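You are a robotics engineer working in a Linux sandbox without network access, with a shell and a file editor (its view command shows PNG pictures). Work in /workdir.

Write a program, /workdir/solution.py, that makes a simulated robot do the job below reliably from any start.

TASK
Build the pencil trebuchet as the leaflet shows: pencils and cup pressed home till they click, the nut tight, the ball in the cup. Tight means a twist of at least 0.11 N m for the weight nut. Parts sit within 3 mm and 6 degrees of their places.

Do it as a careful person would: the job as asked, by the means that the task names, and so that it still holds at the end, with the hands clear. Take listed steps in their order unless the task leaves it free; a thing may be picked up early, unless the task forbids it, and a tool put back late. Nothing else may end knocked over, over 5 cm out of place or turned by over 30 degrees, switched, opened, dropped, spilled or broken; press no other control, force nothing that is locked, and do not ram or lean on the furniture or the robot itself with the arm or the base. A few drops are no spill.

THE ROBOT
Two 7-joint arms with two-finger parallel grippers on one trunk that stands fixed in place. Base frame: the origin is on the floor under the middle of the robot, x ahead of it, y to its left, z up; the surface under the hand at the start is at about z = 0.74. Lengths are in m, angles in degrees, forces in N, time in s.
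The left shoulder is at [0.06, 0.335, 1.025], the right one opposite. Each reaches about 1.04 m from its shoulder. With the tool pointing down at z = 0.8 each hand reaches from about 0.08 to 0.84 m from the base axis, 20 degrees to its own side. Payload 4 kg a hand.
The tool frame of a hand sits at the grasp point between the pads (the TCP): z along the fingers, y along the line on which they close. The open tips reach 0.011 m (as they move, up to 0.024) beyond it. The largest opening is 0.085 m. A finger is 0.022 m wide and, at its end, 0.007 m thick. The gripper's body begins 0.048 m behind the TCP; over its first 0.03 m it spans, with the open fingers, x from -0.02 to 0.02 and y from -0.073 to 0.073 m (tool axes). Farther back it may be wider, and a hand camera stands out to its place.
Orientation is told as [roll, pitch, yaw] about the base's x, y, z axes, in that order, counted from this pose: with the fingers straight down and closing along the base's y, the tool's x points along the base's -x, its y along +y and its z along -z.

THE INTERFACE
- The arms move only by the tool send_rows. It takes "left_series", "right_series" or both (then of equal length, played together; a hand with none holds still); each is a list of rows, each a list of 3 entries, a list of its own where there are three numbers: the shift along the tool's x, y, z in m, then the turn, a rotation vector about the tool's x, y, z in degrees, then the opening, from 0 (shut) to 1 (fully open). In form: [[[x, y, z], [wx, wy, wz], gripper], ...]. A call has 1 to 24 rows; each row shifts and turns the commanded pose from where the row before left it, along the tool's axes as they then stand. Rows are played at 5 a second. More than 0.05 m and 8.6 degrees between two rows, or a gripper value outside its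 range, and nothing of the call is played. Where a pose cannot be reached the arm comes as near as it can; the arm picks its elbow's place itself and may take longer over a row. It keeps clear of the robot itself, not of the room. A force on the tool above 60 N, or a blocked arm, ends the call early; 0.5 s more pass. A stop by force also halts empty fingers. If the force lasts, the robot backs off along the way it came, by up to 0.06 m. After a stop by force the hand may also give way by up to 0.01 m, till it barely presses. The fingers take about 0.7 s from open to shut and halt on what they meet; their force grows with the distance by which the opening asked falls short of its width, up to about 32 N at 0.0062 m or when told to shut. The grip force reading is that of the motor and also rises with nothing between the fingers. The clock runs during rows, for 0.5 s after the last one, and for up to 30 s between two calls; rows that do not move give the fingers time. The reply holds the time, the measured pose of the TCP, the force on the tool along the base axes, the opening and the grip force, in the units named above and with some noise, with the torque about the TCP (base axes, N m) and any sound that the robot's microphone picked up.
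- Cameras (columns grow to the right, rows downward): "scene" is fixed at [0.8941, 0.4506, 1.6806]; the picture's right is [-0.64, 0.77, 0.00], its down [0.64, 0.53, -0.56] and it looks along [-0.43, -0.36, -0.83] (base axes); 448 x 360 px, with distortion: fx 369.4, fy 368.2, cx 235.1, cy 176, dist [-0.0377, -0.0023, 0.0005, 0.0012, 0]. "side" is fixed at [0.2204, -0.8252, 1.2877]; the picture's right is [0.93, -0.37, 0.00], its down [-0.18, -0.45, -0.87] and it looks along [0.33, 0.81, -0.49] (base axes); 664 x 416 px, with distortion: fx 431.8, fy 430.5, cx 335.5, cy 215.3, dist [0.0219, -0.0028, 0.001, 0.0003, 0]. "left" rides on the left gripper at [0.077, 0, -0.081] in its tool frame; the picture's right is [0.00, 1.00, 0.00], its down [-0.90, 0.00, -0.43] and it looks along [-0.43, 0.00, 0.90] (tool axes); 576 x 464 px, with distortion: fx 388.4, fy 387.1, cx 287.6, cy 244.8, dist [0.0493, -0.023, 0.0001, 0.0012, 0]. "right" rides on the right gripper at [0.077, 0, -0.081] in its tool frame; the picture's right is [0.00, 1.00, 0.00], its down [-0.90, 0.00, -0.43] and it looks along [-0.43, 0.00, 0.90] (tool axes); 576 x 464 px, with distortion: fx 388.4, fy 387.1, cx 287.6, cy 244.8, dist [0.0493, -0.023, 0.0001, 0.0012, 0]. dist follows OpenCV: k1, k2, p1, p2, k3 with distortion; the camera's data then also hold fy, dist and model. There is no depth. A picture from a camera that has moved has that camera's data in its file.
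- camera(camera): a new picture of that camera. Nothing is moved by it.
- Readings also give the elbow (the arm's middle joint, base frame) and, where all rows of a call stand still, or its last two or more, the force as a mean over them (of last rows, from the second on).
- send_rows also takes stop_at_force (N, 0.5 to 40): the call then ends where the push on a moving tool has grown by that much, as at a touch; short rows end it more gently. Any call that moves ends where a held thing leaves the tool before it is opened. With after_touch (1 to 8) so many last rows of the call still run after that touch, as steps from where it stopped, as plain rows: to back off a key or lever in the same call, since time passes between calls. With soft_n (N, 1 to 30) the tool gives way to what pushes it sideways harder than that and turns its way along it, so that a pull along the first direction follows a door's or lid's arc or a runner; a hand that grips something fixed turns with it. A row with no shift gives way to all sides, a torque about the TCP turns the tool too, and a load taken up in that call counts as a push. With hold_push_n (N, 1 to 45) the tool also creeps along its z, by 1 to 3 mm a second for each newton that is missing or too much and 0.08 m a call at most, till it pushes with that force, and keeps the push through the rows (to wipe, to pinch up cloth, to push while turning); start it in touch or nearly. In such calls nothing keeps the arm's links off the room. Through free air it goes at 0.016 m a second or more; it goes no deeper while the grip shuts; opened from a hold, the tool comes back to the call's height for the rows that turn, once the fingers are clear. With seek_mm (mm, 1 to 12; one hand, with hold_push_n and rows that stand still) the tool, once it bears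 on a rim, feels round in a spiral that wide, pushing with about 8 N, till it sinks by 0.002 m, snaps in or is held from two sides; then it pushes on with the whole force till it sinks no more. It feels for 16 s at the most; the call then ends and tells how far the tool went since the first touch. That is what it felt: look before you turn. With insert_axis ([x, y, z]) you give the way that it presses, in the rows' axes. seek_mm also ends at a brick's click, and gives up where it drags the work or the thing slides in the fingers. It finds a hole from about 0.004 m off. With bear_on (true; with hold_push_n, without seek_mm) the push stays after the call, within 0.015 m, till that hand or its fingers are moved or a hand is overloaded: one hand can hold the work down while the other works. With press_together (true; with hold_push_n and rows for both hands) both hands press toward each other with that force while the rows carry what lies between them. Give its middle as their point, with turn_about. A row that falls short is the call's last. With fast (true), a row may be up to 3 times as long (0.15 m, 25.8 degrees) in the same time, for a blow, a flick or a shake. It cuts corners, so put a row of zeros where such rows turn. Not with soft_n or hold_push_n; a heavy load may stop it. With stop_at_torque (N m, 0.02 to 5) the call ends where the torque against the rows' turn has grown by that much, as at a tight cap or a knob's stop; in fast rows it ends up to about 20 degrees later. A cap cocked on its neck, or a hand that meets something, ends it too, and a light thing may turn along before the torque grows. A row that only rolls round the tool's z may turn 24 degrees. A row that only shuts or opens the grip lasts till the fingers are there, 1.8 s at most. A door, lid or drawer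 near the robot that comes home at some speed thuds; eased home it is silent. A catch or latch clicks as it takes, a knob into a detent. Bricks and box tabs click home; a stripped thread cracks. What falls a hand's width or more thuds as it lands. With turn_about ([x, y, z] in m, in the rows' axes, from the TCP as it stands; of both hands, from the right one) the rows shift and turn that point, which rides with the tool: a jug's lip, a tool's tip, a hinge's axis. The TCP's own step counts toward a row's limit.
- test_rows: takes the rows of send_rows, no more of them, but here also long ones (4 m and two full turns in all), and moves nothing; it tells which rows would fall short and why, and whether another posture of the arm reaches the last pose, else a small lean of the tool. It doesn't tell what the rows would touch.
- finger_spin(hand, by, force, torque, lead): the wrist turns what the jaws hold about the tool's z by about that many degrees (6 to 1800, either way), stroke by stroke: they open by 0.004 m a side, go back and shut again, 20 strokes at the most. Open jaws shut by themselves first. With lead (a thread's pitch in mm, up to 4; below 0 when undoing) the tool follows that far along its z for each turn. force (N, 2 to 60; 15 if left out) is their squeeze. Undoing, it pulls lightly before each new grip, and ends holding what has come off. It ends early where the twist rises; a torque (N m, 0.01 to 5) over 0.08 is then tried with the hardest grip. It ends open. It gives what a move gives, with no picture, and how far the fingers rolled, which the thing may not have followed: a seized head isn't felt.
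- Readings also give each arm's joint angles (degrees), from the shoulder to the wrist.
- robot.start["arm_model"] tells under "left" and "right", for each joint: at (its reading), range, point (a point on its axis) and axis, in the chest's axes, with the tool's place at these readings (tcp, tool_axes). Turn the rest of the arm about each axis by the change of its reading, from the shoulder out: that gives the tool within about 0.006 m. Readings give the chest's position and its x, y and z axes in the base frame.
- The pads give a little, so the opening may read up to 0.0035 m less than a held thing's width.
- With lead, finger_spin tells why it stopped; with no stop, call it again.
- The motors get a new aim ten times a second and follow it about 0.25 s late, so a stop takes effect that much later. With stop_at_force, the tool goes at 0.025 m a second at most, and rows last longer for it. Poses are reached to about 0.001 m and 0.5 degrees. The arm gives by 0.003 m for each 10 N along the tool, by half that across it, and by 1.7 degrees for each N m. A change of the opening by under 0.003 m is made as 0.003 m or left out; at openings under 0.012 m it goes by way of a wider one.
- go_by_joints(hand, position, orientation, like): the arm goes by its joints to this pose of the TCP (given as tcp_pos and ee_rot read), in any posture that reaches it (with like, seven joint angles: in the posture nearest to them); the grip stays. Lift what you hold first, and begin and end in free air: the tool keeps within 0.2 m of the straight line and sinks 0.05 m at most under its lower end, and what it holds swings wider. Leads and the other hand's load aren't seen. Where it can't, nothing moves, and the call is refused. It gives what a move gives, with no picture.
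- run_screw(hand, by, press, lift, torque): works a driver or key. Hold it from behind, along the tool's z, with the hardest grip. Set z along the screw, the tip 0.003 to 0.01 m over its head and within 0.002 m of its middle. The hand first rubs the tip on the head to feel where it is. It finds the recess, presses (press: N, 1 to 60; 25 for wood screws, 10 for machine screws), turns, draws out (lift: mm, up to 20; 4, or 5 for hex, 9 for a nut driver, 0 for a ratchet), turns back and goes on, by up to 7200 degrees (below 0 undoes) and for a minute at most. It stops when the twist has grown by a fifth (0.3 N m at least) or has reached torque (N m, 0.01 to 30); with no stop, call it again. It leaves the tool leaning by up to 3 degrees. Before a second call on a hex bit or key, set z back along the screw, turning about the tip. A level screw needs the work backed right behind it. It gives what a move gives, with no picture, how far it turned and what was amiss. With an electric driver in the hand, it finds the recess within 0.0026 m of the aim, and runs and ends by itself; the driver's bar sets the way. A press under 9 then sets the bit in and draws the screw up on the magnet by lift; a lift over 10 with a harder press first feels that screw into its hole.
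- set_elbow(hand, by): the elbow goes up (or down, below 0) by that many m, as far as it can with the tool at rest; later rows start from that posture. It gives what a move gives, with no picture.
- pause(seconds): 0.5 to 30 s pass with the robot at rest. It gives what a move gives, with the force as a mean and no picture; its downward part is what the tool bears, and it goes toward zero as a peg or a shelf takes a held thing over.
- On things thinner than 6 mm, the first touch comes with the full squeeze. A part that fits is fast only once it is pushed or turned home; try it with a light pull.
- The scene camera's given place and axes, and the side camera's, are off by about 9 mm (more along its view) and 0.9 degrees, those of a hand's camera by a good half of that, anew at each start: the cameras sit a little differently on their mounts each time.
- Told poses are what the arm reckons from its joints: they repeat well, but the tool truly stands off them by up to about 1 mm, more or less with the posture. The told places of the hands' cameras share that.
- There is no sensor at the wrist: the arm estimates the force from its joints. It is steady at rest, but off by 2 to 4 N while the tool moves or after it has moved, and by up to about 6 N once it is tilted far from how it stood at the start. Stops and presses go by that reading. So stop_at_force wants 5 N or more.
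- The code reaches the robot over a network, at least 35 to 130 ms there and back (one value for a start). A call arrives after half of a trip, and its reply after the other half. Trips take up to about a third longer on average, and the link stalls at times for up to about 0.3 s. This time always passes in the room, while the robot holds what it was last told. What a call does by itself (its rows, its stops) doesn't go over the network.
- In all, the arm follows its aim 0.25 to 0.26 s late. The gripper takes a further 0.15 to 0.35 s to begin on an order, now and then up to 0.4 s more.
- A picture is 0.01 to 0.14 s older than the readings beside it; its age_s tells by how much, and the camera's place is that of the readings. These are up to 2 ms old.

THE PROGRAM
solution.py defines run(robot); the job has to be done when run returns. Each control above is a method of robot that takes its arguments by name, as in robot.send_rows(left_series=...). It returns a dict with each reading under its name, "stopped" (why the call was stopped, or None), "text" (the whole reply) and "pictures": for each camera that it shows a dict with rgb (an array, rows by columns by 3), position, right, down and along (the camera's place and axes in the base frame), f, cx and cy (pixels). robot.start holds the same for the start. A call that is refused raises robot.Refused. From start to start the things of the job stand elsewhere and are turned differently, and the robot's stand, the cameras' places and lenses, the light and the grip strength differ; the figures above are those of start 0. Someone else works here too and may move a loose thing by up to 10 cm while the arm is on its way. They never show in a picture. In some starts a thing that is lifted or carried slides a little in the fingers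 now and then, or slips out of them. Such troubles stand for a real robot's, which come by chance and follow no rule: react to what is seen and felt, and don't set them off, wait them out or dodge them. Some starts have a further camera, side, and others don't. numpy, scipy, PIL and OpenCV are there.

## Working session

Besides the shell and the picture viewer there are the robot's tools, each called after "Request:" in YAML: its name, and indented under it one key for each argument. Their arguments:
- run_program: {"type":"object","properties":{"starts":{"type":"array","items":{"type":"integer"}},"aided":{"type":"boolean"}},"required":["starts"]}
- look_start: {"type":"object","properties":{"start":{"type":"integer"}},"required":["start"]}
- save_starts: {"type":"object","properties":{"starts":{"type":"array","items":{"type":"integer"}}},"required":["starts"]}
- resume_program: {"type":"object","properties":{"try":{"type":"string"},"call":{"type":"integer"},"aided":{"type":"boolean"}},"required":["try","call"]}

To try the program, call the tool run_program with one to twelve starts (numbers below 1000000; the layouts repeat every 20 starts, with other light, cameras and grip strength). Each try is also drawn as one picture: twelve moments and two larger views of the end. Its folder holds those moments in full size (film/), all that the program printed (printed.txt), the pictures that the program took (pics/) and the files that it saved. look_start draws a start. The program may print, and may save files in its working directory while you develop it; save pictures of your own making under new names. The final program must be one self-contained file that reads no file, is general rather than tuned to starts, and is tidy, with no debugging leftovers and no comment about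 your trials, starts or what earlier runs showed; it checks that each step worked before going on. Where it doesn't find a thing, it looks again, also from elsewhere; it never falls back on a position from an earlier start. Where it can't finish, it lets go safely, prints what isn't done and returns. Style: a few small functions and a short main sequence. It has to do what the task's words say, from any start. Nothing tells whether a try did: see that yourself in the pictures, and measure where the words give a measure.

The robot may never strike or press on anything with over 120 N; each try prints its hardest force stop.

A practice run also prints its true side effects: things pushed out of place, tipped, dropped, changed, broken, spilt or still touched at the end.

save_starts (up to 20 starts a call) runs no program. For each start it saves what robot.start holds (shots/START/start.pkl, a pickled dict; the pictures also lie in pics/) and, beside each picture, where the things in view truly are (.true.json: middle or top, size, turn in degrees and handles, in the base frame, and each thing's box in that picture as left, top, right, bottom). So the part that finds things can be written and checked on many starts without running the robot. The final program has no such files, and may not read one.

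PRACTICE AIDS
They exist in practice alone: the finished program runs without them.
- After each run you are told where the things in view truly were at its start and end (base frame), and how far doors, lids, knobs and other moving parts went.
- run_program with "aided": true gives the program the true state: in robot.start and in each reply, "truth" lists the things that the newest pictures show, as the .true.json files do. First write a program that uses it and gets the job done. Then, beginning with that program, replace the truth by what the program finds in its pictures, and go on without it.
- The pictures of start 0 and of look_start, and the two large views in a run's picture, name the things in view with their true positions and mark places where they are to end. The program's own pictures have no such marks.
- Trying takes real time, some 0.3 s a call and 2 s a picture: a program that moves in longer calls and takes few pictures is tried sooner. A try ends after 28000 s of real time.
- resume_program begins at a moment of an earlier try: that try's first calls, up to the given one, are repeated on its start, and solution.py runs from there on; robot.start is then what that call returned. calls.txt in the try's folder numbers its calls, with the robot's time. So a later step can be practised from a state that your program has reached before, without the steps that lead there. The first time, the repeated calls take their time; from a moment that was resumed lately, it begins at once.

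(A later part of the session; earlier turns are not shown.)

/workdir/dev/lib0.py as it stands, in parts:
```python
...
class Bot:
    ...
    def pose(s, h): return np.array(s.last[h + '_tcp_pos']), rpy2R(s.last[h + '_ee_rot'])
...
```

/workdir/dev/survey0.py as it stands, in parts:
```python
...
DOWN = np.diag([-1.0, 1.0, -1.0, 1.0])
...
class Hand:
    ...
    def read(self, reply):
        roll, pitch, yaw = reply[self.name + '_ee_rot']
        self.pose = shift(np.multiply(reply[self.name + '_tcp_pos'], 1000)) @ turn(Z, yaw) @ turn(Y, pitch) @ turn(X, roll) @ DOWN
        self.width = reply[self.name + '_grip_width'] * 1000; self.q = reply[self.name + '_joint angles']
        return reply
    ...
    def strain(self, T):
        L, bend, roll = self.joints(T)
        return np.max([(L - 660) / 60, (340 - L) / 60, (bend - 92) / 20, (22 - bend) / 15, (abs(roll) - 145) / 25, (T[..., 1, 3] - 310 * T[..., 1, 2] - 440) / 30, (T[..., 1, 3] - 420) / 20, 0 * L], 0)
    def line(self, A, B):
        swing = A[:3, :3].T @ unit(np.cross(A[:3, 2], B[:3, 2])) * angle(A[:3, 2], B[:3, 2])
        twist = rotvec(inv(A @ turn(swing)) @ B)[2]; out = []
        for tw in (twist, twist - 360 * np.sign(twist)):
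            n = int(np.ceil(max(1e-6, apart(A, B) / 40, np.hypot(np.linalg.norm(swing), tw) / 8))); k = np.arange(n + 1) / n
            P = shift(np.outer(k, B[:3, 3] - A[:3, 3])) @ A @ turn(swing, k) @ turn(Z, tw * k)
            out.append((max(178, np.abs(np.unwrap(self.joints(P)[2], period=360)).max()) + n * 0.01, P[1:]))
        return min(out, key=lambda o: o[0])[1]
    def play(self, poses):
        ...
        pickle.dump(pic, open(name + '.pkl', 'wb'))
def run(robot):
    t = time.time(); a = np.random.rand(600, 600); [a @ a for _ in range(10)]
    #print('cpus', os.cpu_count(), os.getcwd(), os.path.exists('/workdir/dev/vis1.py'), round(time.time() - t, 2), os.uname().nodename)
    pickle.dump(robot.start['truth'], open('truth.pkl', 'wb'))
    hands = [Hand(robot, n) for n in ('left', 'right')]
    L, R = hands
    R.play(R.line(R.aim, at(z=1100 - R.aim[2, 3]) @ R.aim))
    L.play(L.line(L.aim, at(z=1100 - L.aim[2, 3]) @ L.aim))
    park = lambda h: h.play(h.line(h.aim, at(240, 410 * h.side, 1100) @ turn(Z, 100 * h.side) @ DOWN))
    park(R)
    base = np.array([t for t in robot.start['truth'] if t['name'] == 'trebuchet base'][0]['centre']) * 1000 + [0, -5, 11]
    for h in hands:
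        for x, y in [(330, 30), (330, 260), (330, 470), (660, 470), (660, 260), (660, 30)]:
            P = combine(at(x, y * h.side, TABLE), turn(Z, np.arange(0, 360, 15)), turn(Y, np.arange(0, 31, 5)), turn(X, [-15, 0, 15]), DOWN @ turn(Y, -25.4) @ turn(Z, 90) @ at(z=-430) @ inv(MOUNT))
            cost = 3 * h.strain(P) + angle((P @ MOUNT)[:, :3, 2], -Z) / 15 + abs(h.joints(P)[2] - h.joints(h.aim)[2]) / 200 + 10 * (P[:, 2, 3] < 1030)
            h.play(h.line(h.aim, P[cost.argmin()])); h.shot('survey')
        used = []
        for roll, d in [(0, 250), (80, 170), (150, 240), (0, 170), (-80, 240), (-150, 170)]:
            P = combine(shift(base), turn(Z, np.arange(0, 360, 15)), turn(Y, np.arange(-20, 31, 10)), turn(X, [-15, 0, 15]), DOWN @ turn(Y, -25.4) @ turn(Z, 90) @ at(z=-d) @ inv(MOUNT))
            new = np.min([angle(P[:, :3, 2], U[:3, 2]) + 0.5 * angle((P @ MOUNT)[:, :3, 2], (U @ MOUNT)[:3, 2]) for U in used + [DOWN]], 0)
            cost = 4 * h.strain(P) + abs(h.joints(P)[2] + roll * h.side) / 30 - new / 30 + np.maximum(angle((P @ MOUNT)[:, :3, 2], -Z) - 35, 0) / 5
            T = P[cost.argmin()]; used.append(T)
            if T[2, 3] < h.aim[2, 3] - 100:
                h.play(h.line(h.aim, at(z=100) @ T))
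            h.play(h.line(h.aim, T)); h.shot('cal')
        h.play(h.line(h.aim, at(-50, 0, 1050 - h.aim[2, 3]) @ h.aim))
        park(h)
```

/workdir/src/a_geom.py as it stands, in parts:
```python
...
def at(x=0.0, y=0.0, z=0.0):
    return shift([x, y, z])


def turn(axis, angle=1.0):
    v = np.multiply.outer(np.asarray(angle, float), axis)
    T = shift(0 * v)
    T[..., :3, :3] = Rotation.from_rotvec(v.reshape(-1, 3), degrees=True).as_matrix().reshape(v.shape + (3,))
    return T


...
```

Request:
run_program:
  starts: [20,21,22,23,24,28,30,31,32,36]
  aided: true

```text
start 20: the program ran to its end; ended at 107 s after 82 calls; force stops 0; side effects: none; picture: runs/011_start20/film.png
truly, at the start (base frame, m): trebuchet base middle [0.521, 0.041, 0.751], turned -89.0 degrees; pencil grip middle [0.389, 0.226, 0.766], turned -56.0 degrees; pencil grip middle [0.34, 0.142, 0.757], turned 161.0 degrees; pencil grip middle [0.316, 0.202, 0.757], turned 176.0 degrees; pencil grip middle [0.48, 0.436, 0.757], turned 170.0 degrees; cross brace middle [0.488, 0.328, 0.762], turned 0.0 degrees; bearing block middle [0.652, 0.129, 0.759], turned 4.0 degrees; cross brace middle [0.433, 0.328, 0.762], turned 0.0 degrees; bearing block middle [0.397, -0.06, 0.759], turned 68.0 degrees; red prop middle [0.61, -0.323, 0.835], turned -90.0 degrees; throwing arm middle [0.496, -0.193, 0.79], turned 0.0 degrees; steel weight middle [0.403, -0.407, 0.744], turned 69.0 degrees; steel weight middle [0.615, -0.155, 0.753], turned 89.0 degrees; steel weight middle [0.329, -0.051, 0.744], turned -77.0 degrees; cork ball middle [0.41, 0.063, 0.751], turned 79.0 degrees; green pencil middle [0.615, 0.376, 0.838], turned -90.0 degrees
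truly, at the end (base frame, m): trebuchet base middle [0.521, 0.041, 0.751], turned -89.0 degrees; pencil grip middle [0.389, 0.226, 0.766], turned -56.0 degrees; pencil grip middle [0.34, 0.142, 0.757], turned 161.0 degrees; pencil grip middle [0.316, 0.202, 0.757], turned 176.0 degrees; pencil grip middle [0.48, 0.436, 0.757], turned 170.0 degrees; cross brace middle [0.488, 0.328, 0.762], turned 0.0 degrees; bearing block middle [0.652, 0.129, 0.759], turned 4.0 degrees; cross brace middle [0.433, 0.328, 0.762], turned 0.0 degrees; bearing block middle [0.397, -0.06, 0.759], turned 68.0 degrees; red prop middle [0.61, -0.323, 0.835], turned -90.0 degrees; throwing arm middle [0.496, -0.193, 0.79], turned 0.0 degrees; steel weight middle [0.403, -0.407, 0.744], turned 69.0 degrees; steel weight middle [0.615, -0.155, 0.753], turned 89.0 degrees; steel weight middle [0.329, -0.051, 0.744], turned -77.0 degrees; cork ball middle [0.41, 0.063, 0.751], turned 79.0 degrees; green pencil middle [0.615, 0.376, 0.838], turned -90.0 degrees

start 21: the program ran to its end; ended at 107 s after 81 calls; force stops 0; side effects: none; picture: runs/011_start21/film.png
truly, at the start (base frame, m): trebuchet base middle [0.493, -0.014, 0.751], turned -90.0 degrees; pencil grip middle [0.609, 0.286, 0.748], turned 91.0 degrees; pencil grip middle [0.598, 0.114, 0.757], turned 41.0 degrees; pencil grip middle [0.525, 0.22, 0.766], turned -115.0 degrees; pencil grip middle [0.308, -0.055, 0.757], turned -62.0 degrees; cross brace middle [0.425, 0.302, 0.762], turned 1.0 degrees; bearing block middle [0.37, 0.069, 0.759], turned -39.0 degrees; cross brace middle [0.37, 0.301, 0.762], turned 1.0 degrees; bearing block middle [0.329, 0.396, 0.766], turned 73.0 degrees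; red prop middle [0.56, -0.373, 0.835], turned -90.0 degrees; throwing arm middle [0.446, -0.243, 0.79], turned 0.0 degrees; steel weight middle [0.412, -0.207, 0.753], turned -123.0 degrees; steel weight middle [0.337, -0.468, 0.744], turned 100.0 degrees; steel weight middle [0.582, -0.468, 0.744], turned -12.0 degrees; cork ball middle [0.368, -0.143, 0.751], turned 58.0 degrees; green pencil middle [0.551, 0.351, 0.838], turned -89.0 degrees
truly, at the end (base frame, m): trebuchet base middle [0.493, -0.014, 0.751], turned -90.0 degrees; pencil grip middle [0.609, 0.286, 0.748], turned 91.0 degrees; pencil grip middle [0.598, 0.114, 0.757], turned 41.0 degrees; pencil grip middle [0.525, 0.22, 0.766], turned -115.0 degrees; pencil grip middle [0.308, -0.055, 0.757], turned -62.0 degrees; cross brace middle [0.425, 0.302, 0.762], turned 1.0 degrees; bearing block middle [0.37, 0.069, 0.759], turned -39.0 degrees; cross brace middle [0.37, 0.301, 0.762], turned 1.0 degrees; bearing block middle [0.329, 0.396, 0.766], turned 73.0 degrees; red prop middle [0.56, -0.373, 0.835], turned -90.0 degrees; throwing arm middle [0.446, -0.243, 0.79], turned 0.0 degrees; steel weight middle [0.412, -0.207, 0.753], turned -123.0 degrees; steel weight middle [0.337, -0.468, 0.744], turned 100.0 degrees; steel weight middle [0.582, -0.468, 0.744], turned -12.0 degrees; cork ball middle [0.368, -0.143, 0.751], turned 58.0 degrees; green pencil middle [0.551, 0.351, 0.838], turned -89.0 degrees

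start 22: the program ran to its end; ended at 109 s after 81 calls; force stops 0; side effects: none; picture: runs/011_start22/film.png
truly, at the start (base frame, m): trebuchet base middle [0.415, 0.022, 0.751], turned -90.0 degrees; pencil grip middle [0.565, 0.296, 0.757], turned 90.0 degrees; pencil grip middle [0.528, 0.123, 0.757], turned -48.0 degrees; pencil grip middle [0.517, 0.003, 0.757], turned -30.0 degrees; pencil grip middle [0.595, 0.379, 0.757], turned 33.0 degrees; cross brace middle [0.388, 0.328, 0.762], turned 0.0 degrees; bearing block middle [0.44, 0.441, 0.749], turned 10.0 degrees; cross brace middle [0.333, 0.328, 0.762], turned 0.0 degrees; bearing block middle [0.254, 0.232, 0.768], turned -49.0 degrees; red prop middle [0.502, -0.304, 0.835], turned -88.0 degrees; throwing arm middle [0.384, -0.178, 0.79], turned 2.0 degrees; steel weight middle [0.308, -0.07, 0.744], turned 83.0 degrees; steel weight middle [0.547, -0.217, 0.75], turned 131.0 degrees; steel weight middle [0.254, -0.426, 0.744], turned -45.0 degrees; cork ball middle [0.233, -0.02, 0.751], turned 115.0 degrees; green pencil middle [0.515, 0.376, 0.838], turned -90.0 degrees
truly, at the end (base frame, m): trebuchet base middle [0.415, 0.022, 0.751], turned -90.0 degrees; pencil grip middle [0.565, 0.296, 0.757], turned 90.0 degrees; pencil grip middle [0.528, 0.123, 0.757], turned -48.0 degrees; pencil grip middle [0.517, 0.003, 0.757], turned -30.0 degrees; pencil grip middle [0.595, 0.379, 0.757], turned 33.0 degrees; cross brace middle [0.388, 0.328, 0.762], turned 0.0 degrees; bearing block middle [0.44, 0.441, 0.749], turned 10.0 degrees; cross brace middle [0.333, 0.328, 0.762], turned 0.0 degrees; bearing block middle [0.254, 0.232, 0.768], turned -49.0 degrees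; red prop middle [0.502, -0.304, 0.835], turned -88.0 degrees; throwing arm middle [0.384, -0.178, 0.79], turned 2.0 degrees; steel weight middle [0.308, -0.07, 0.744], turned 83.0 degrees; steel weight middle [0.547, -0.217, 0.75], turned 131.0 degrees; steel weight middle [0.254, -0.426, 0.744], turned -45.0 degrees; cork ball middle [0.233, -0.02, 0.751], turned 115.0 degrees; green pencil middle [0.515, 0.376, 0.838], turned -90.0 degrees

start 23: the program ran to its end; ended at 115 s after 81 calls; force stops 0; side effects: none; picture: runs/011_start23/film.png
truly, at the start (base frame, m): trebuchet base middle [0.565, -0.028, 0.751], turned -90.0 degrees; pencil grip middle [0.534, 0.344, 0.766], turned 19.0 degrees; pencil grip middle [0.698, 0.305, 0.748], turned -92.0 degrees; pencil grip middle [0.42, 0.403, 0.757], turned -165.0 degrees; pencil grip middle [0.419, 0.136, 0.766], turned -5.0 degrees; cross brace middle [0.516, 0.264, 0.762], turned 3.0 degrees; bearing block middle [0.797, 0.284, 0.759], turned -123.0 degrees; cross brace middle [0.462, 0.261, 0.762], turned 3.0 degrees; bearing block middle [0.437, 0.068, 0.759], turned -165.0 degrees; red prop middle [0.66, -0.373, 0.835], turned -90.0 degrees; throwing arm middle [0.546, -0.243, 0.79], turned 0.0 degrees; steel weight middle [0.741, -0.345, 0.744], turned 180.0 degrees; steel weight middle [0.425, -0.055, 0.744], turned -177.0 degrees; steel weight middle [0.587, -0.294, 0.753], turned -179.0 degrees; cork ball middle [0.792, -0.431, 0.751], turned -144.0 degrees; green pencil middle [0.641, 0.319, 0.838], turned -87.0 degrees
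truly, at the end (base frame, m): trebuchet base middle [0.565, -0.028, 0.751], turned -90.0 degrees; pencil grip middle [0.534, 0.344, 0.766], turned 19.0 degrees; pencil grip middle [0.698, 0.305, 0.748], turned -92.0 degrees; pencil grip middle [0.42, 0.403, 0.757], turned -165.0 degrees; pencil grip middle [0.419, 0.136, 0.766], turned -5.0 degrees; cross brace middle [0.516, 0.264, 0.762], turned 3.0 degrees; bearing block middle [0.797, 0.284, 0.759], turned -123.0 degrees; cross brace middle [0.462, 0.261, 0.762], turned 3.0 degrees; bearing block middle [0.437, 0.068, 0.759], turned -165.0 degrees; red prop middle [0.66, -0.373, 0.835], turned -90.0 degrees; throwing arm middle [0.546, -0.243, 0.79], turned 0.0 degrees; steel weight middle [0.741, -0.345, 0.744], turned 180.0 degrees; steel weight middle [0.425, -0.055, 0.744], turned -177.0 degrees; steel weight middle [0.587, -0.294, 0.753], turned -179.0 degrees; cork ball middle [0.792, -0.431, 0.751], turned -144.0 degrees; green pencil middle [0.641, 0.319, 0.838], turned -87.0 degrees

start 24: the program ran to its end; ended at 88 s after 91 calls; force stops 0; side effects: none; picture: runs/011_start24/film.png
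truly, at the start (base frame, m): trebuchet base middle [0.415, 0.072, 0.751], turned -90.0 degrees; pencil grip middle [0.263, 0.361, 0.766], turned -115.0 degrees; pencil grip middle [0.247, 0.44, 0.766], turned 102.0 degrees; pencil grip middle [0.255, 0.055, 0.757], turned -110.0 degrees; pencil grip middle [0.652, 0.439, 0.757], turned 163.0 degrees; cross brace middle [0.37, 0.377, 0.762], turned 2.0 degrees; bearing block middle [0.235, 0.218, 0.766], turned 82.0 degrees; cross brace middle [0.315, 0.375, 0.762], turned 2.0 degrees; bearing block middle [0.31, 0.158, 0.759], turned -75.0 degrees; red prop middle [0.51, -0.273, 0.835], turned -90.0 degrees; throwing arm middle [0.396, -0.143, 0.79], turned 0.0 degrees; steel weight middle [0.482, -0.1, 0.753], turned 41.0 degrees; steel weight middle [0.444, -0.237, 0.753], turned 76.0 degrees; steel weight middle [0.39, -0.382, 0.744], turned -37.0 degrees; cork ball middle [0.217, -0.017, 0.751], turned -154.0 degrees; green pencil middle [0.494, 0.43, 0.838], turned -88.0 degrees
truly, at the end (base frame, m): trebuchet base middle [0.415, 0.072, 0.751], turned -90.0 degrees; pencil grip middle [0.263, 0.361, 0.766], turned -115.0 degrees; pencil grip middle [0.247, 0.44, 0.766], turned 102.0 degrees; pencil grip middle [0.255, 0.055, 0.757], turned -110.0 degrees; pencil grip middle [0.652, 0.439, 0.757], turned 163.0 degrees; cross brace middle [0.37, 0.377, 0.762], turned 2.0 degrees; bearing block middle [0.235, 0.218, 0.766], turned 82.0 degrees; cross brace middle [0.315, 0.375, 0.762], turned 2.0 degrees; bearing block middle [0.31, 0.158, 0.759], turned -75.0 degrees; red prop middle [0.51, -0.273, 0.835], turned -90.0 degrees; throwing arm middle [0.396, -0.143, 0.79], turned 0.0 degrees; steel weight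 middle [0.482, -0.1, 0.753], turned 41.0 degrees; steel weight middle [0.444, -0.237, 0.753], turned 76.0 degrees; steel weight middle [0.39, -0.382, 0.744], turned -37.0 degrees; cork ball middle [0.217, -0.017, 0.751], turned -154.0 degrees; green pencil middle [0.494, 0.43, 0.838], turned -88.0 degrees
w 1 (row 1: joint 6, 7 at its end (1 is at the shoulder); short by 0.027 m and 7.0 degrees)']
SHORT left [435.  38. 896.] None ['r as the arm can: row 1 (row 1: joint 6, 7 at its end (1 is at the shoulder); short by 0.028 m and 7.0 degrees)']
SHORT left [ 390.   45. 1050.] None ['r as the arm can: row 6 (row 6: joint 6, 7 at its end (1 is at the shoulder); short by 0.029 m and 0.0 degrees)']
SHORT left [ 240.  410. 1100.] None ['r as the arm can: row 1 (row 1: joint 6, 7 at its end (1 is at the shoulder); short by 0.012 m and 6.0 degrees)']
SHORT right [ 460.   50. 1002.] None ['ar as the arm can: row 4 (row 4: the arm would meet the other arm; short by 0.012 m and 3.0 degrees)']
SHORT right [460.  50. 902.] None ['ar as the arm can: row 1 (row 1: the arm would meet the other arm; short by 0.034 m and 5.0 degrees)']
SHORT right [433.  73. 932.] None ['ar as the arm can: row 1 (row 1: the arm would meet the other arm; short by 0.017 m and 7.0 degrees)']
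SHORT right [433.  73. 832.] None ['ar as the arm can: row 1 (row 1: the arm would meet the other arm; short by 0.025 m and 7.0 degrees)']
SHORT right [435.  15. 989.] None ['ar as the arm can: row 5 (row 5: the arm would meet the other arm; short by 0.01 m and 7.0 degrees)']
SHORT right [435.  15. 889.] None ['ar as the arm can: row 1 (row 1: the arm would meet the other arm; short by 0.019 m and 8.0 degrees)']
SHORT right [396.  68. 932.] None ['ar as the arm can: row 1 (row 1: the arm would meet the other arm; short by 0.032 m and 7.0 degrees)']
SHORT right [396.  68. 832.] None ['ar as the arm can: row 1 (row 1: the arm would meet the other arm; short by 0.038 m and 6.0 degrees)']
SHORT right [360.  61. 989.] None ['ar as the arm can: row 1 (row 1: the arm would meet the other arm; short by 0.024 m and 8.0 degrees)']
SHORT right [360.  61. 889.] None ['ar as the arm can: row 1 (row 1: the arm would meet the other arm; short by 0.03 m and 8.0 degrees)']
SHORT right [396.  66. 932.] None ['ar as the arm can: row 2 (row 2: the arm would meet the other arm; short by 0.008 m and 8.0 degrees)']
SHORT right [396.  66. 832.] None ['ar as the arm can: row 1 (row 1: the arm would meet the other arm; short by 0.011 m and 8.0 degrees)']
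SHORT right [ 461.    2. 1050.] None ['ar as the arm can: row 1 (row 1: the arm would meet the other arm; short by 0.031 m and 0.0 degrees)']
SHORT right [ 240. -410. 1100.] None ['ar as the arm can: row 1 (row 1: the arm would meet the other arm; short by 0.038 m and 2.0 degrees)']

start 28: the program ran to its end; ended at 109 s after 81 calls; force stops 0; side effects: none; picture: runs/011_start28/film.png
truly, at the start (base frame, m): trebuchet base middle [0.515, -0.021, 0.751], turned -87.0 degrees; pencil grip middle [0.545, 0.292, 0.766], turned 14.0 degrees; pencil grip middle [0.41, 0.101, 0.757], turned -106.0 degrees; pencil grip middle [0.641, -0.098, 0.757], turned -149.0 degrees; pencil grip middle [0.396, -0.079, 0.757], turned -51.0 degrees; cross brace middle [0.488, 0.278, 0.762], turned 0.0 degrees; bearing block middle [0.778, 0.213, 0.759], turned 3.0 degrees; cross brace middle [0.433, 0.278, 0.762], turned 0.0 degrees; bearing block middle [0.349, 0.058, 0.759], turned -87.0 degrees; red prop middle [0.61, -0.373, 0.835], turned -90.0 degrees; throwing arm middle [0.496, -0.243, 0.79], turned 0.0 degrees; steel weight middle [0.681, -0.17, 0.744], turned -91.0 degrees; steel weight middle [0.655, -0.239, 0.752], turned -120.0 degrees; steel weight middle [0.763, -0.318, 0.744], turned 33.0 degrees; cork ball middle [0.388, -0.141, 0.751], turned 124.0 degrees; green pencil middle [0.615, 0.326, 0.838], turned -90.0 degrees
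truly, at the end (base frame, m): trebuchet base middle [0.515, -0.021, 0.751], turned -87.0 degrees; pencil grip middle [0.545, 0.292, 0.766], turned 14.0 degrees; pencil grip middle [0.41, 0.101, 0.757], turned -106.0 degrees; pencil grip middle [0.641, -0.098, 0.757], turned -149.0 degrees; pencil grip middle [0.396, -0.079, 0.757], turned -51.0 degrees; cross brace middle [0.488, 0.278, 0.762], turned 0.0 degrees; bearing block middle [0.778, 0.213, 0.759], turned 3.0 degrees; cross brace middle [0.433, 0.278, 0.762], turned 0.0 degrees; bearing block middle [0.349, 0.058, 0.759], turned -87.0 degrees; red prop middle [0.61, -0.373, 0.835], turned -90.0 degrees; throwing arm middle [0.496, -0.243, 0.79], turned 0.0 degrees; steel weight middle [0.681, -0.17, 0.744], turned -91.0 degrees; steel weight middle [0.655, -0.239, 0.752], turned -120.0 degrees; steel weight middle [0.763, -0.318, 0.744], turned 33.0 degrees; cork ball middle [0.388, -0.141, 0.751], turned 124.0 degrees; green pencil middle [0.615, 0.326, 0.838], turned -90.0 degrees

start 30: the program ran to its end; ended at 106 s after 81 calls; force stops 0; side effects: none; picture: runs/011_start30/film.png
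truly, at the start (base frame, m): trebuchet base middle [0.565, 0.122, 0.751], turned -90.0 degrees; pencil grip middle [0.484, 0.55, 0.757], turned 131.0 degrees; pencil grip middle [0.512, 0.306, 0.766], turned 127.0 degrees; pencil grip middle [0.657, 0.586, 0.757], turned -137.0 degrees; pencil grip middle [0.729, 0.528, 0.757], turned -165.0 degrees; cross brace middle [0.538, 0.428, 0.762], turned 0.0 degrees; bearing block middle [0.59, 0.261, 0.76], turned 1.0 degrees; cross brace middle [0.483, 0.428, 0.762], turned 0.0 degrees; bearing block middle [0.39, 0.102, 0.759], turned 129.0 degrees; red prop middle [0.652, -0.229, 0.835], turned -92.0 degrees; throwing arm middle [0.543, -0.095, 0.79], turned -2.0 degrees; steel weight middle [0.51, -0.145, 0.753], turned 101.0 degrees; steel weight middle [0.684, -0.119, 0.753], turned 87.0 degrees; steel weight middle [0.795, -0.258, 0.744], turned -140.0 degrees; cork ball middle [0.737, -0.243, 0.751], turned -137.0 degrees; green pencil middle [0.665, 0.476, 0.838], turned -90.0 degrees
truly, at the end (base frame, m): trebuchet base middle [0.565, 0.122, 0.751], turned -90.0 degrees; pencil grip middle [0.484, 0.55, 0.757], turned 131.0 degrees; pencil grip middle [0.512, 0.306, 0.766], turned 127.0 degrees; pencil grip middle [0.657, 0.586, 0.757], turned -137.0 degrees; pencil grip middle [0.729, 0.528, 0.757], turned -165.0 degrees; cross brace middle [0.538, 0.428, 0.762], turned 0.0 degrees; bearing block middle [0.59, 0.261, 0.76], turned 1.0 degrees; cross brace middle [0.483, 0.428, 0.762], turned 0.0 degrees; bearing block middle [0.39, 0.102, 0.759], turned 129.0 degrees; red prop middle [0.652, -0.229, 0.835], turned -92.0 degrees; throwing arm middle [0.543, -0.095, 0.79], turned -2.0 degrees; steel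 weight middle [0.51, -0.145, 0.753], turned 101.0 degrees; steel weight middle [0.684, -0.119, 0.753], turned 87.0 degrees; steel weight middle [0.795, -0.258, 0.744], turned -140.0 degrees; cork ball middle [0.737, -0.243, 0.751], turned -137.0 degrees; green pencil middle [0.665, 0.476, 0.838], turned -90.0 degrees

start 31: the program ran to its end; ended at 111 s after 82 calls; force stops 0; side effects: none; picture: runs/011_start31/film.png
truly, at the start (base frame, m): trebuchet base middle [0.53, -0.007, 0.751], turned -89.0 degrees; pencil grip middle [0.59, 0.148, 0.766], turned -9.0 degrees; pencil grip middle [0.403, 0.007, 0.757], turned 6.0 degrees; pencil grip middle [0.675, 0.169, 0.748], turned -99.0 degrees; pencil grip middle [0.644, 0.244, 0.766], turned 22.0 degrees; cross brace middle [0.488, 0.278, 0.762], turned 0.0 degrees; bearing block middle [0.397, 0.061, 0.759], turned -4.0 degrees; cross brace middle [0.433, 0.278, 0.762], turned 0.0 degrees; bearing block middle [0.377, -0.091, 0.759], turned 120.0 degrees; red prop middle [0.598, -0.382, 0.835], turned -90.0 degrees; throwing arm middle [0.484, -0.252, 0.79], turned 0.0 degrees; steel weight middle [0.434, -0.213, 0.753], turned 44.0 degrees; steel weight middle [0.745, -0.428, 0.744], turned 54.0 degrees; steel weight middle [0.369, -0.245, 0.753], turned 27.0 degrees; cork ball middle [0.483, -0.471, 0.751], turned 142.0 degrees; green pencil middle [0.615, 0.326, 0.838], turned -90.0 degrees
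truly, at the end (base frame, m): trebuchet base middle [0.53, -0.007, 0.751], turned -89.0 degrees; pencil grip middle [0.59, 0.148, 0.766], turned -9.0 degrees; pencil grip middle [0.403, 0.007, 0.757], turned 6.0 degrees; pencil grip middle [0.675, 0.169, 0.748], turned -99.0 degrees; pencil grip middle [0.644, 0.244, 0.766], turned 22.0 degrees; cross brace middle [0.488, 0.278, 0.762], turned 0.0 degrees; bearing block middle [0.397, 0.061, 0.759], turned -4.0 degrees; cross brace middle [0.433, 0.278, 0.762], turned 0.0 degrees; bearing block middle [0.377, -0.091, 0.759], turned 120.0 degrees; red prop middle [0.598, -0.382, 0.835], turned -90.0 degrees; throwing arm middle [0.484, -0.252, 0.79], turned 0.0 degrees; steel weight middle [0.434, -0.213, 0.753], turned 44.0 degrees; steel weight middle [0.745, -0.428, 0.744], turned 54.0 degrees; steel weight middle [0.369, -0.245, 0.753], turned 27.0 degrees; cork ball middle [0.483, -0.471, 0.751], turned 142.0 degrees; green pencil middle [0.615, 0.326, 0.838], turned -90.0 degrees
SHORT left [ 240.  410. 1100.] stopped in row 2 (left hand): the arm was blocked (upper arm on something outside); the commanded pose is now the measured one []

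start 32: the program ran to its end; ended at 116 s after 81 calls; force stops 0; side effects: none; picture: runs/011_start32/film.png
truly, at the start (base frame, m): trebuchet base middle [0.501, -0.065, 0.751], turned -85.0 degrees; pencil grip middle [0.583, 0.235, 0.766], turned 178.0 degrees; pencil grip middle [0.339, 0.055, 0.757], turned -145.0 degrees; pencil grip middle [0.468, 0.339, 0.757], turned 58.0 degrees; pencil grip middle [0.785, 0.167, 0.757], turned -166.0 degrees; cross brace middle [0.488, 0.228, 0.762], turned 0.0 degrees; bearing block middle [0.532, 0.374, 0.759], turned 124.0 degrees; cross brace middle [0.433, 0.228, 0.762], turned 0.0 degrees; bearing block middle [0.345, -0.021, 0.759], turned 112.0 degrees; red prop middle [0.615, -0.423, 0.835], turned -92.0 degrees; throwing arm middle [0.505, -0.29, 0.79], turned -2.0 degrees; steel weight middle [0.654, -0.3, 0.753], turned 179.0 degrees; steel weight middle [0.627, -0.237, 0.751], turned 139.0 degrees; steel weight middle [0.347, -0.107, 0.744], turned 65.0 degrees; cork ball middle [0.32, -0.464, 0.751], turned -57.0 degrees; green pencil middle [0.615, 0.276, 0.838], turned -90.0 degrees
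truly, at the end (base frame, m): trebuchet base middle [0.501, -0.065, 0.751], turned -85.0 degrees; pencil grip middle [0.583, 0.235, 0.766], turned 178.0 degrees; pencil grip middle [0.339, 0.055, 0.757], turned -145.0 degrees; pencil grip middle [0.468, 0.339, 0.757], turned 58.0 degrees; pencil grip middle [0.785, 0.167, 0.757], turned -166.0 degrees; cross brace middle [0.488, 0.228, 0.762], turned 0.0 degrees; bearing block middle [0.532, 0.374, 0.759], turned 124.0 degrees; cross brace middle [0.433, 0.228, 0.762], turned 0.0 degrees; bearing block middle [0.345, -0.021, 0.759], turned 112.0 degrees; red prop middle [0.615, -0.423, 0.835], turned -92.0 degrees; throwing arm middle [0.505, -0.29, 0.79], turned -2.0 degrees; steel weight middle [0.654, -0.3, 0.753], turned 179.0 degrees; steel weight middle [0.627, -0.237, 0.751], turned 139.0 degrees; steel weight middle [0.347, -0.107, 0.744], turned 65.0 degrees; cork ball middle [0.32, -0.464, 0.751], turned -57.0 degrees; green pencil middle [0.615, 0.276, 0.838], turned -90.0 degrees
SHORT left [ 240.  410. 1100.] stopped in row 18 (left hand): the arm was blocked (upper arm on something outside); the commanded pose is now the measured one []

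start 36: the program ran to its end; ended at 112 s after 81 calls; force stops 0; side effects: none; picture: runs/011_start36/film.png
truly, at the start (base frame, m): trebuchet base middle [0.534, 0.075, 0.751], turned -94.0 degrees; pencil grip middle [0.521, 0.22, 0.755], turned -112.0 degrees; pencil grip middle [0.701, 0.438, 0.757], turned -57.0 degrees; pencil grip middle [0.413, 0.179, 0.757], turned -160.0 degrees; pencil grip middle [0.335, 0.338, 0.757], turned 71.0 degrees; cross brace middle [0.488, 0.378, 0.762], turned 0.0 degrees; bearing block middle [0.677, 0.273, 0.759], turned -97.0 degrees; cross brace middle [0.433, 0.378, 0.762], turned 0.0 degrees; bearing block middle [0.663, 0.196, 0.759], turned 154.0 degrees; red prop middle [0.61, -0.273, 0.835], turned -90.0 degrees; throwing arm middle [0.496, -0.143, 0.79], turned 0.0 degrees; steel weight middle [0.369, 0.055, 0.744], turned -72.0 degrees; steel weight middle [0.331, -0.097, 0.744], turned 14.0 degrees; steel weight middle [0.456, -0.186, 0.753], turned 85.0 degrees; cork ball middle [0.384, -0.237, 0.76], turned -38.0 degrees; green pencil middle [0.615, 0.426, 0.838], turned -90.0 degrees
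truly, at the end (base frame, m): trebuchet base middle [0.534, 0.075, 0.751], turned -94.0 degrees; pencil grip middle [0.521, 0.22, 0.755], turned -112.0 degrees; pencil grip middle [0.701, 0.438, 0.757], turned -57.0 degrees; pencil grip middle [0.413, 0.179, 0.757], turned -160.0 degrees; pencil grip middle [0.335, 0.338, 0.757], turned 71.0 degrees; cross brace middle [0.488, 0.378, 0.762], turned 0.0 degrees; bearing block middle [0.677, 0.273, 0.759], turned -97.0 degrees; cross brace middle [0.433, 0.378, 0.762], turned 0.0 degrees; bearing block middle [0.663, 0.196, 0.759], turned 154.0 degrees; red prop middle [0.61, -0.273, 0.835], turned -90.0 degrees; throwing arm middle [0.496, -0.143, 0.79], turned 0.0 degrees; steel weight middle [0.369, 0.055, 0.744], turned -72.0 degrees; steel weight middle [0.331, -0.097, 0.744], turned 14.0 degrees; steel weight middle [0.456, -0.186, 0.753], turned 85.0 degrees; cork ball middle [0.384, -0.237, 0.76], turned -38.0 degrees; green pencil middle [0.615, 0.426, 0.838], turned -90.0 degrees
```

```bash
cd /workdir; head -3 runs/011_start24/printed.txt | cut -c1-200; python3 - <<'EOF'
s=open('/workdir/dev/survey0.py').read()
s=s[:s.index('def run(robot):')]+'''
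def run(robot):
    L, R = [Hand(robot, n) for n in ('left', 'right')]
    L.play(L.line(L.aim, at(300, 360, 1100) @ turn(Z, 40) @ DOWN))
    log = []; rng = np.random.default_rng(1)
    def rec(tag): log.append((tag, R.aim.copy(), R.pose.copy(), list(R.q)))
    rec('start')
    for k in range(26):
        while True:
            T = at(rng.uniform(250, 650), rng.uniform(-520, -50), rng.uniform(1030, 1100)) @ turn(Z, rng.uniform(0, 360)) @ turn(Y, rng.uniform(-20, 20)) @ turn(X, rng.uniform(-20, 20)) @ DOWN
            P = R.line(R.aim, T)
            if R.strain(P).max() < 0.9: break
        if k < 10:
            for Q in P: R.play([Q]); rec('row')
        else:
            for Q in P[:-1]: log.append(('mid', Q, None, None))
            R.play(P); rec('row')
        if k % 4 == 3:
            R.play([R.aim] * 10); rec('still')
        if k % 8 == 7:
            r = R.read(robot.set_elbow(hand='right', by=0.1)); rec('elbow'); print(r['text'][:150])
    print(robot.test_rows(right_series=[[[0, 0, -0.5], [0, 0, 0], 1], [[0, 0, 0], [0, 0, 200], 1]])['text'])
    pickle.dump((log, robot.start['arm_model']), open('log.pkl', 'wb'))
'''
open('/workdir/solution.py','w').write(open('/workdir/src/a_geom.py').read()+s)
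EOF
```

```text
SHORT left [ 307.    7. 1064.] None ['r as the arm can: row 14 (row 14: joint 6, 7 at its end (1 is at the shoulder); short by 0.022 m and 8.0 degrees)']
SHORT left [ 330.  227. 1064.] None ['r as the arm can: row 3 (row 3: joint 6, 7 at its end (1 is at the shoulder); short by 0.021 m and 3.0 degrees)']
SHORT left [ 360.  417. 1060.] None ['r as the arm can: row 3 (row 3: joint 6, 7 at its end (1 is at the shoulder); short by 0.024 m and 3.0 degrees)']
```

Request:
run_program:
  starts: [22]
  aided: true

```text
start 22: the program ran to its end; ended at 206 s after 183 calls; force stops 0; side effects: none; picture: runs/012_start22/film.png
truly, at the start (base frame, m): trebuchet base middle [0.415, 0.022, 0.751], turned -90.0 degrees; pencil grip middle [0.565, 0.296, 0.757], turned 90.0 degrees; pencil grip middle [0.528, 0.123, 0.757], turned -48.0 degrees; pencil grip middle [0.517, 0.003, 0.757], turned -30.0 degrees; pencil grip middle [0.595, 0.379, 0.757], turned 33.0 degrees; cross brace middle [0.388, 0.328, 0.762], turned 0.0 degrees; bearing block middle [0.44, 0.441, 0.749], turned 10.0 degrees; cross brace middle [0.333, 0.328, 0.762], turned 0.0 degrees; bearing block middle [0.254, 0.232, 0.768], turned -49.0 degrees; red prop middle [0.502, -0.304, 0.835], turned -88.0 degrees; throwing arm middle [0.384, -0.178, 0.79], turned 2.0 degrees; steel weight middle [0.308, -0.07, 0.744], turned 83.0 degrees; steel weight middle [0.547, -0.217, 0.75], turned 131.0 degrees; steel weight middle [0.254, -0.426, 0.744], turned -45.0 degrees; cork ball middle [0.233, -0.02, 0.751], turned 115.0 degrees; green pencil middle [0.515, 0.376, 0.838], turned -90.0 degrees
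truly, at the end (base frame, m): trebuchet base middle [0.415, 0.022, 0.751], turned -90.0 degrees; pencil grip middle [0.565, 0.296, 0.757], turned 90.0 degrees; pencil grip middle [0.528, 0.123, 0.757], turned -48.0 degrees; pencil grip middle [0.517, 0.003, 0.757], turned -30.0 degrees; pencil grip middle [0.595, 0.379, 0.757], turned 33.0 degrees; cross brace middle [0.388, 0.328, 0.762], turned 0.0 degrees; bearing block middle [0.44, 0.441, 0.749], turned 10.0 degrees; cross brace middle [0.333, 0.328, 0.762], turned 0.0 degrees; bearing block middle [0.254, 0.232, 0.768], turned -49.0 degrees; red prop middle [0.502, -0.304, 0.835], turned -88.0 degrees; throwing arm middle [0.384, -0.178, 0.79], turned 2.0 degrees; steel weight middle [0.308, -0.07, 0.744], turned 83.0 degrees; steel weight middle [0.547, -0.217, 0.75], turned 131.0 degrees; steel weight middle [0.254, -0.426, 0.744], turned -45.0 degrees; cork ball middle [0.233, -0.02, 0.751], turned 115.0 degrees; green pencil middle [0.515, 0.376, 0.838], turned -90.0 degrees
t: 116.3
left_tcp_pos: [0.3002, 0.3596, 1.0996]
left_ee_rot: [0.1, 0.0, 40.0]
left_ft_force: [0.7, 0.4, 0.1]
left_torque: [0.06, 0.19, 0.06]
left_grip
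t: 166.1
left_tcp_pos: [0.3001, 0.3596, 1.0996]
left_ee_rot: [0.1, 0.0, 40.0]
left_ft_force: [0.3, 0.3, 0.7]
left_torque: [-0.02, 0.16, 0.02]
left_gri
t: 196.4
left_tcp_pos: [0.3001, 0.3596, 1.0996]
left_ee_rot: [0.1, 0.0, 40.0]
left_ft_force: [1.7, 0.9, -0.1]
left_torque: [-0.12, 0.27, -0.03]
left_g
right hand would fall short: row 1, 2 (row 1: joint 6 at its end (1 is at the shoulder); short by 0.289 m and 0.0 degrees; no clear posture reaches the last pose from here)
```

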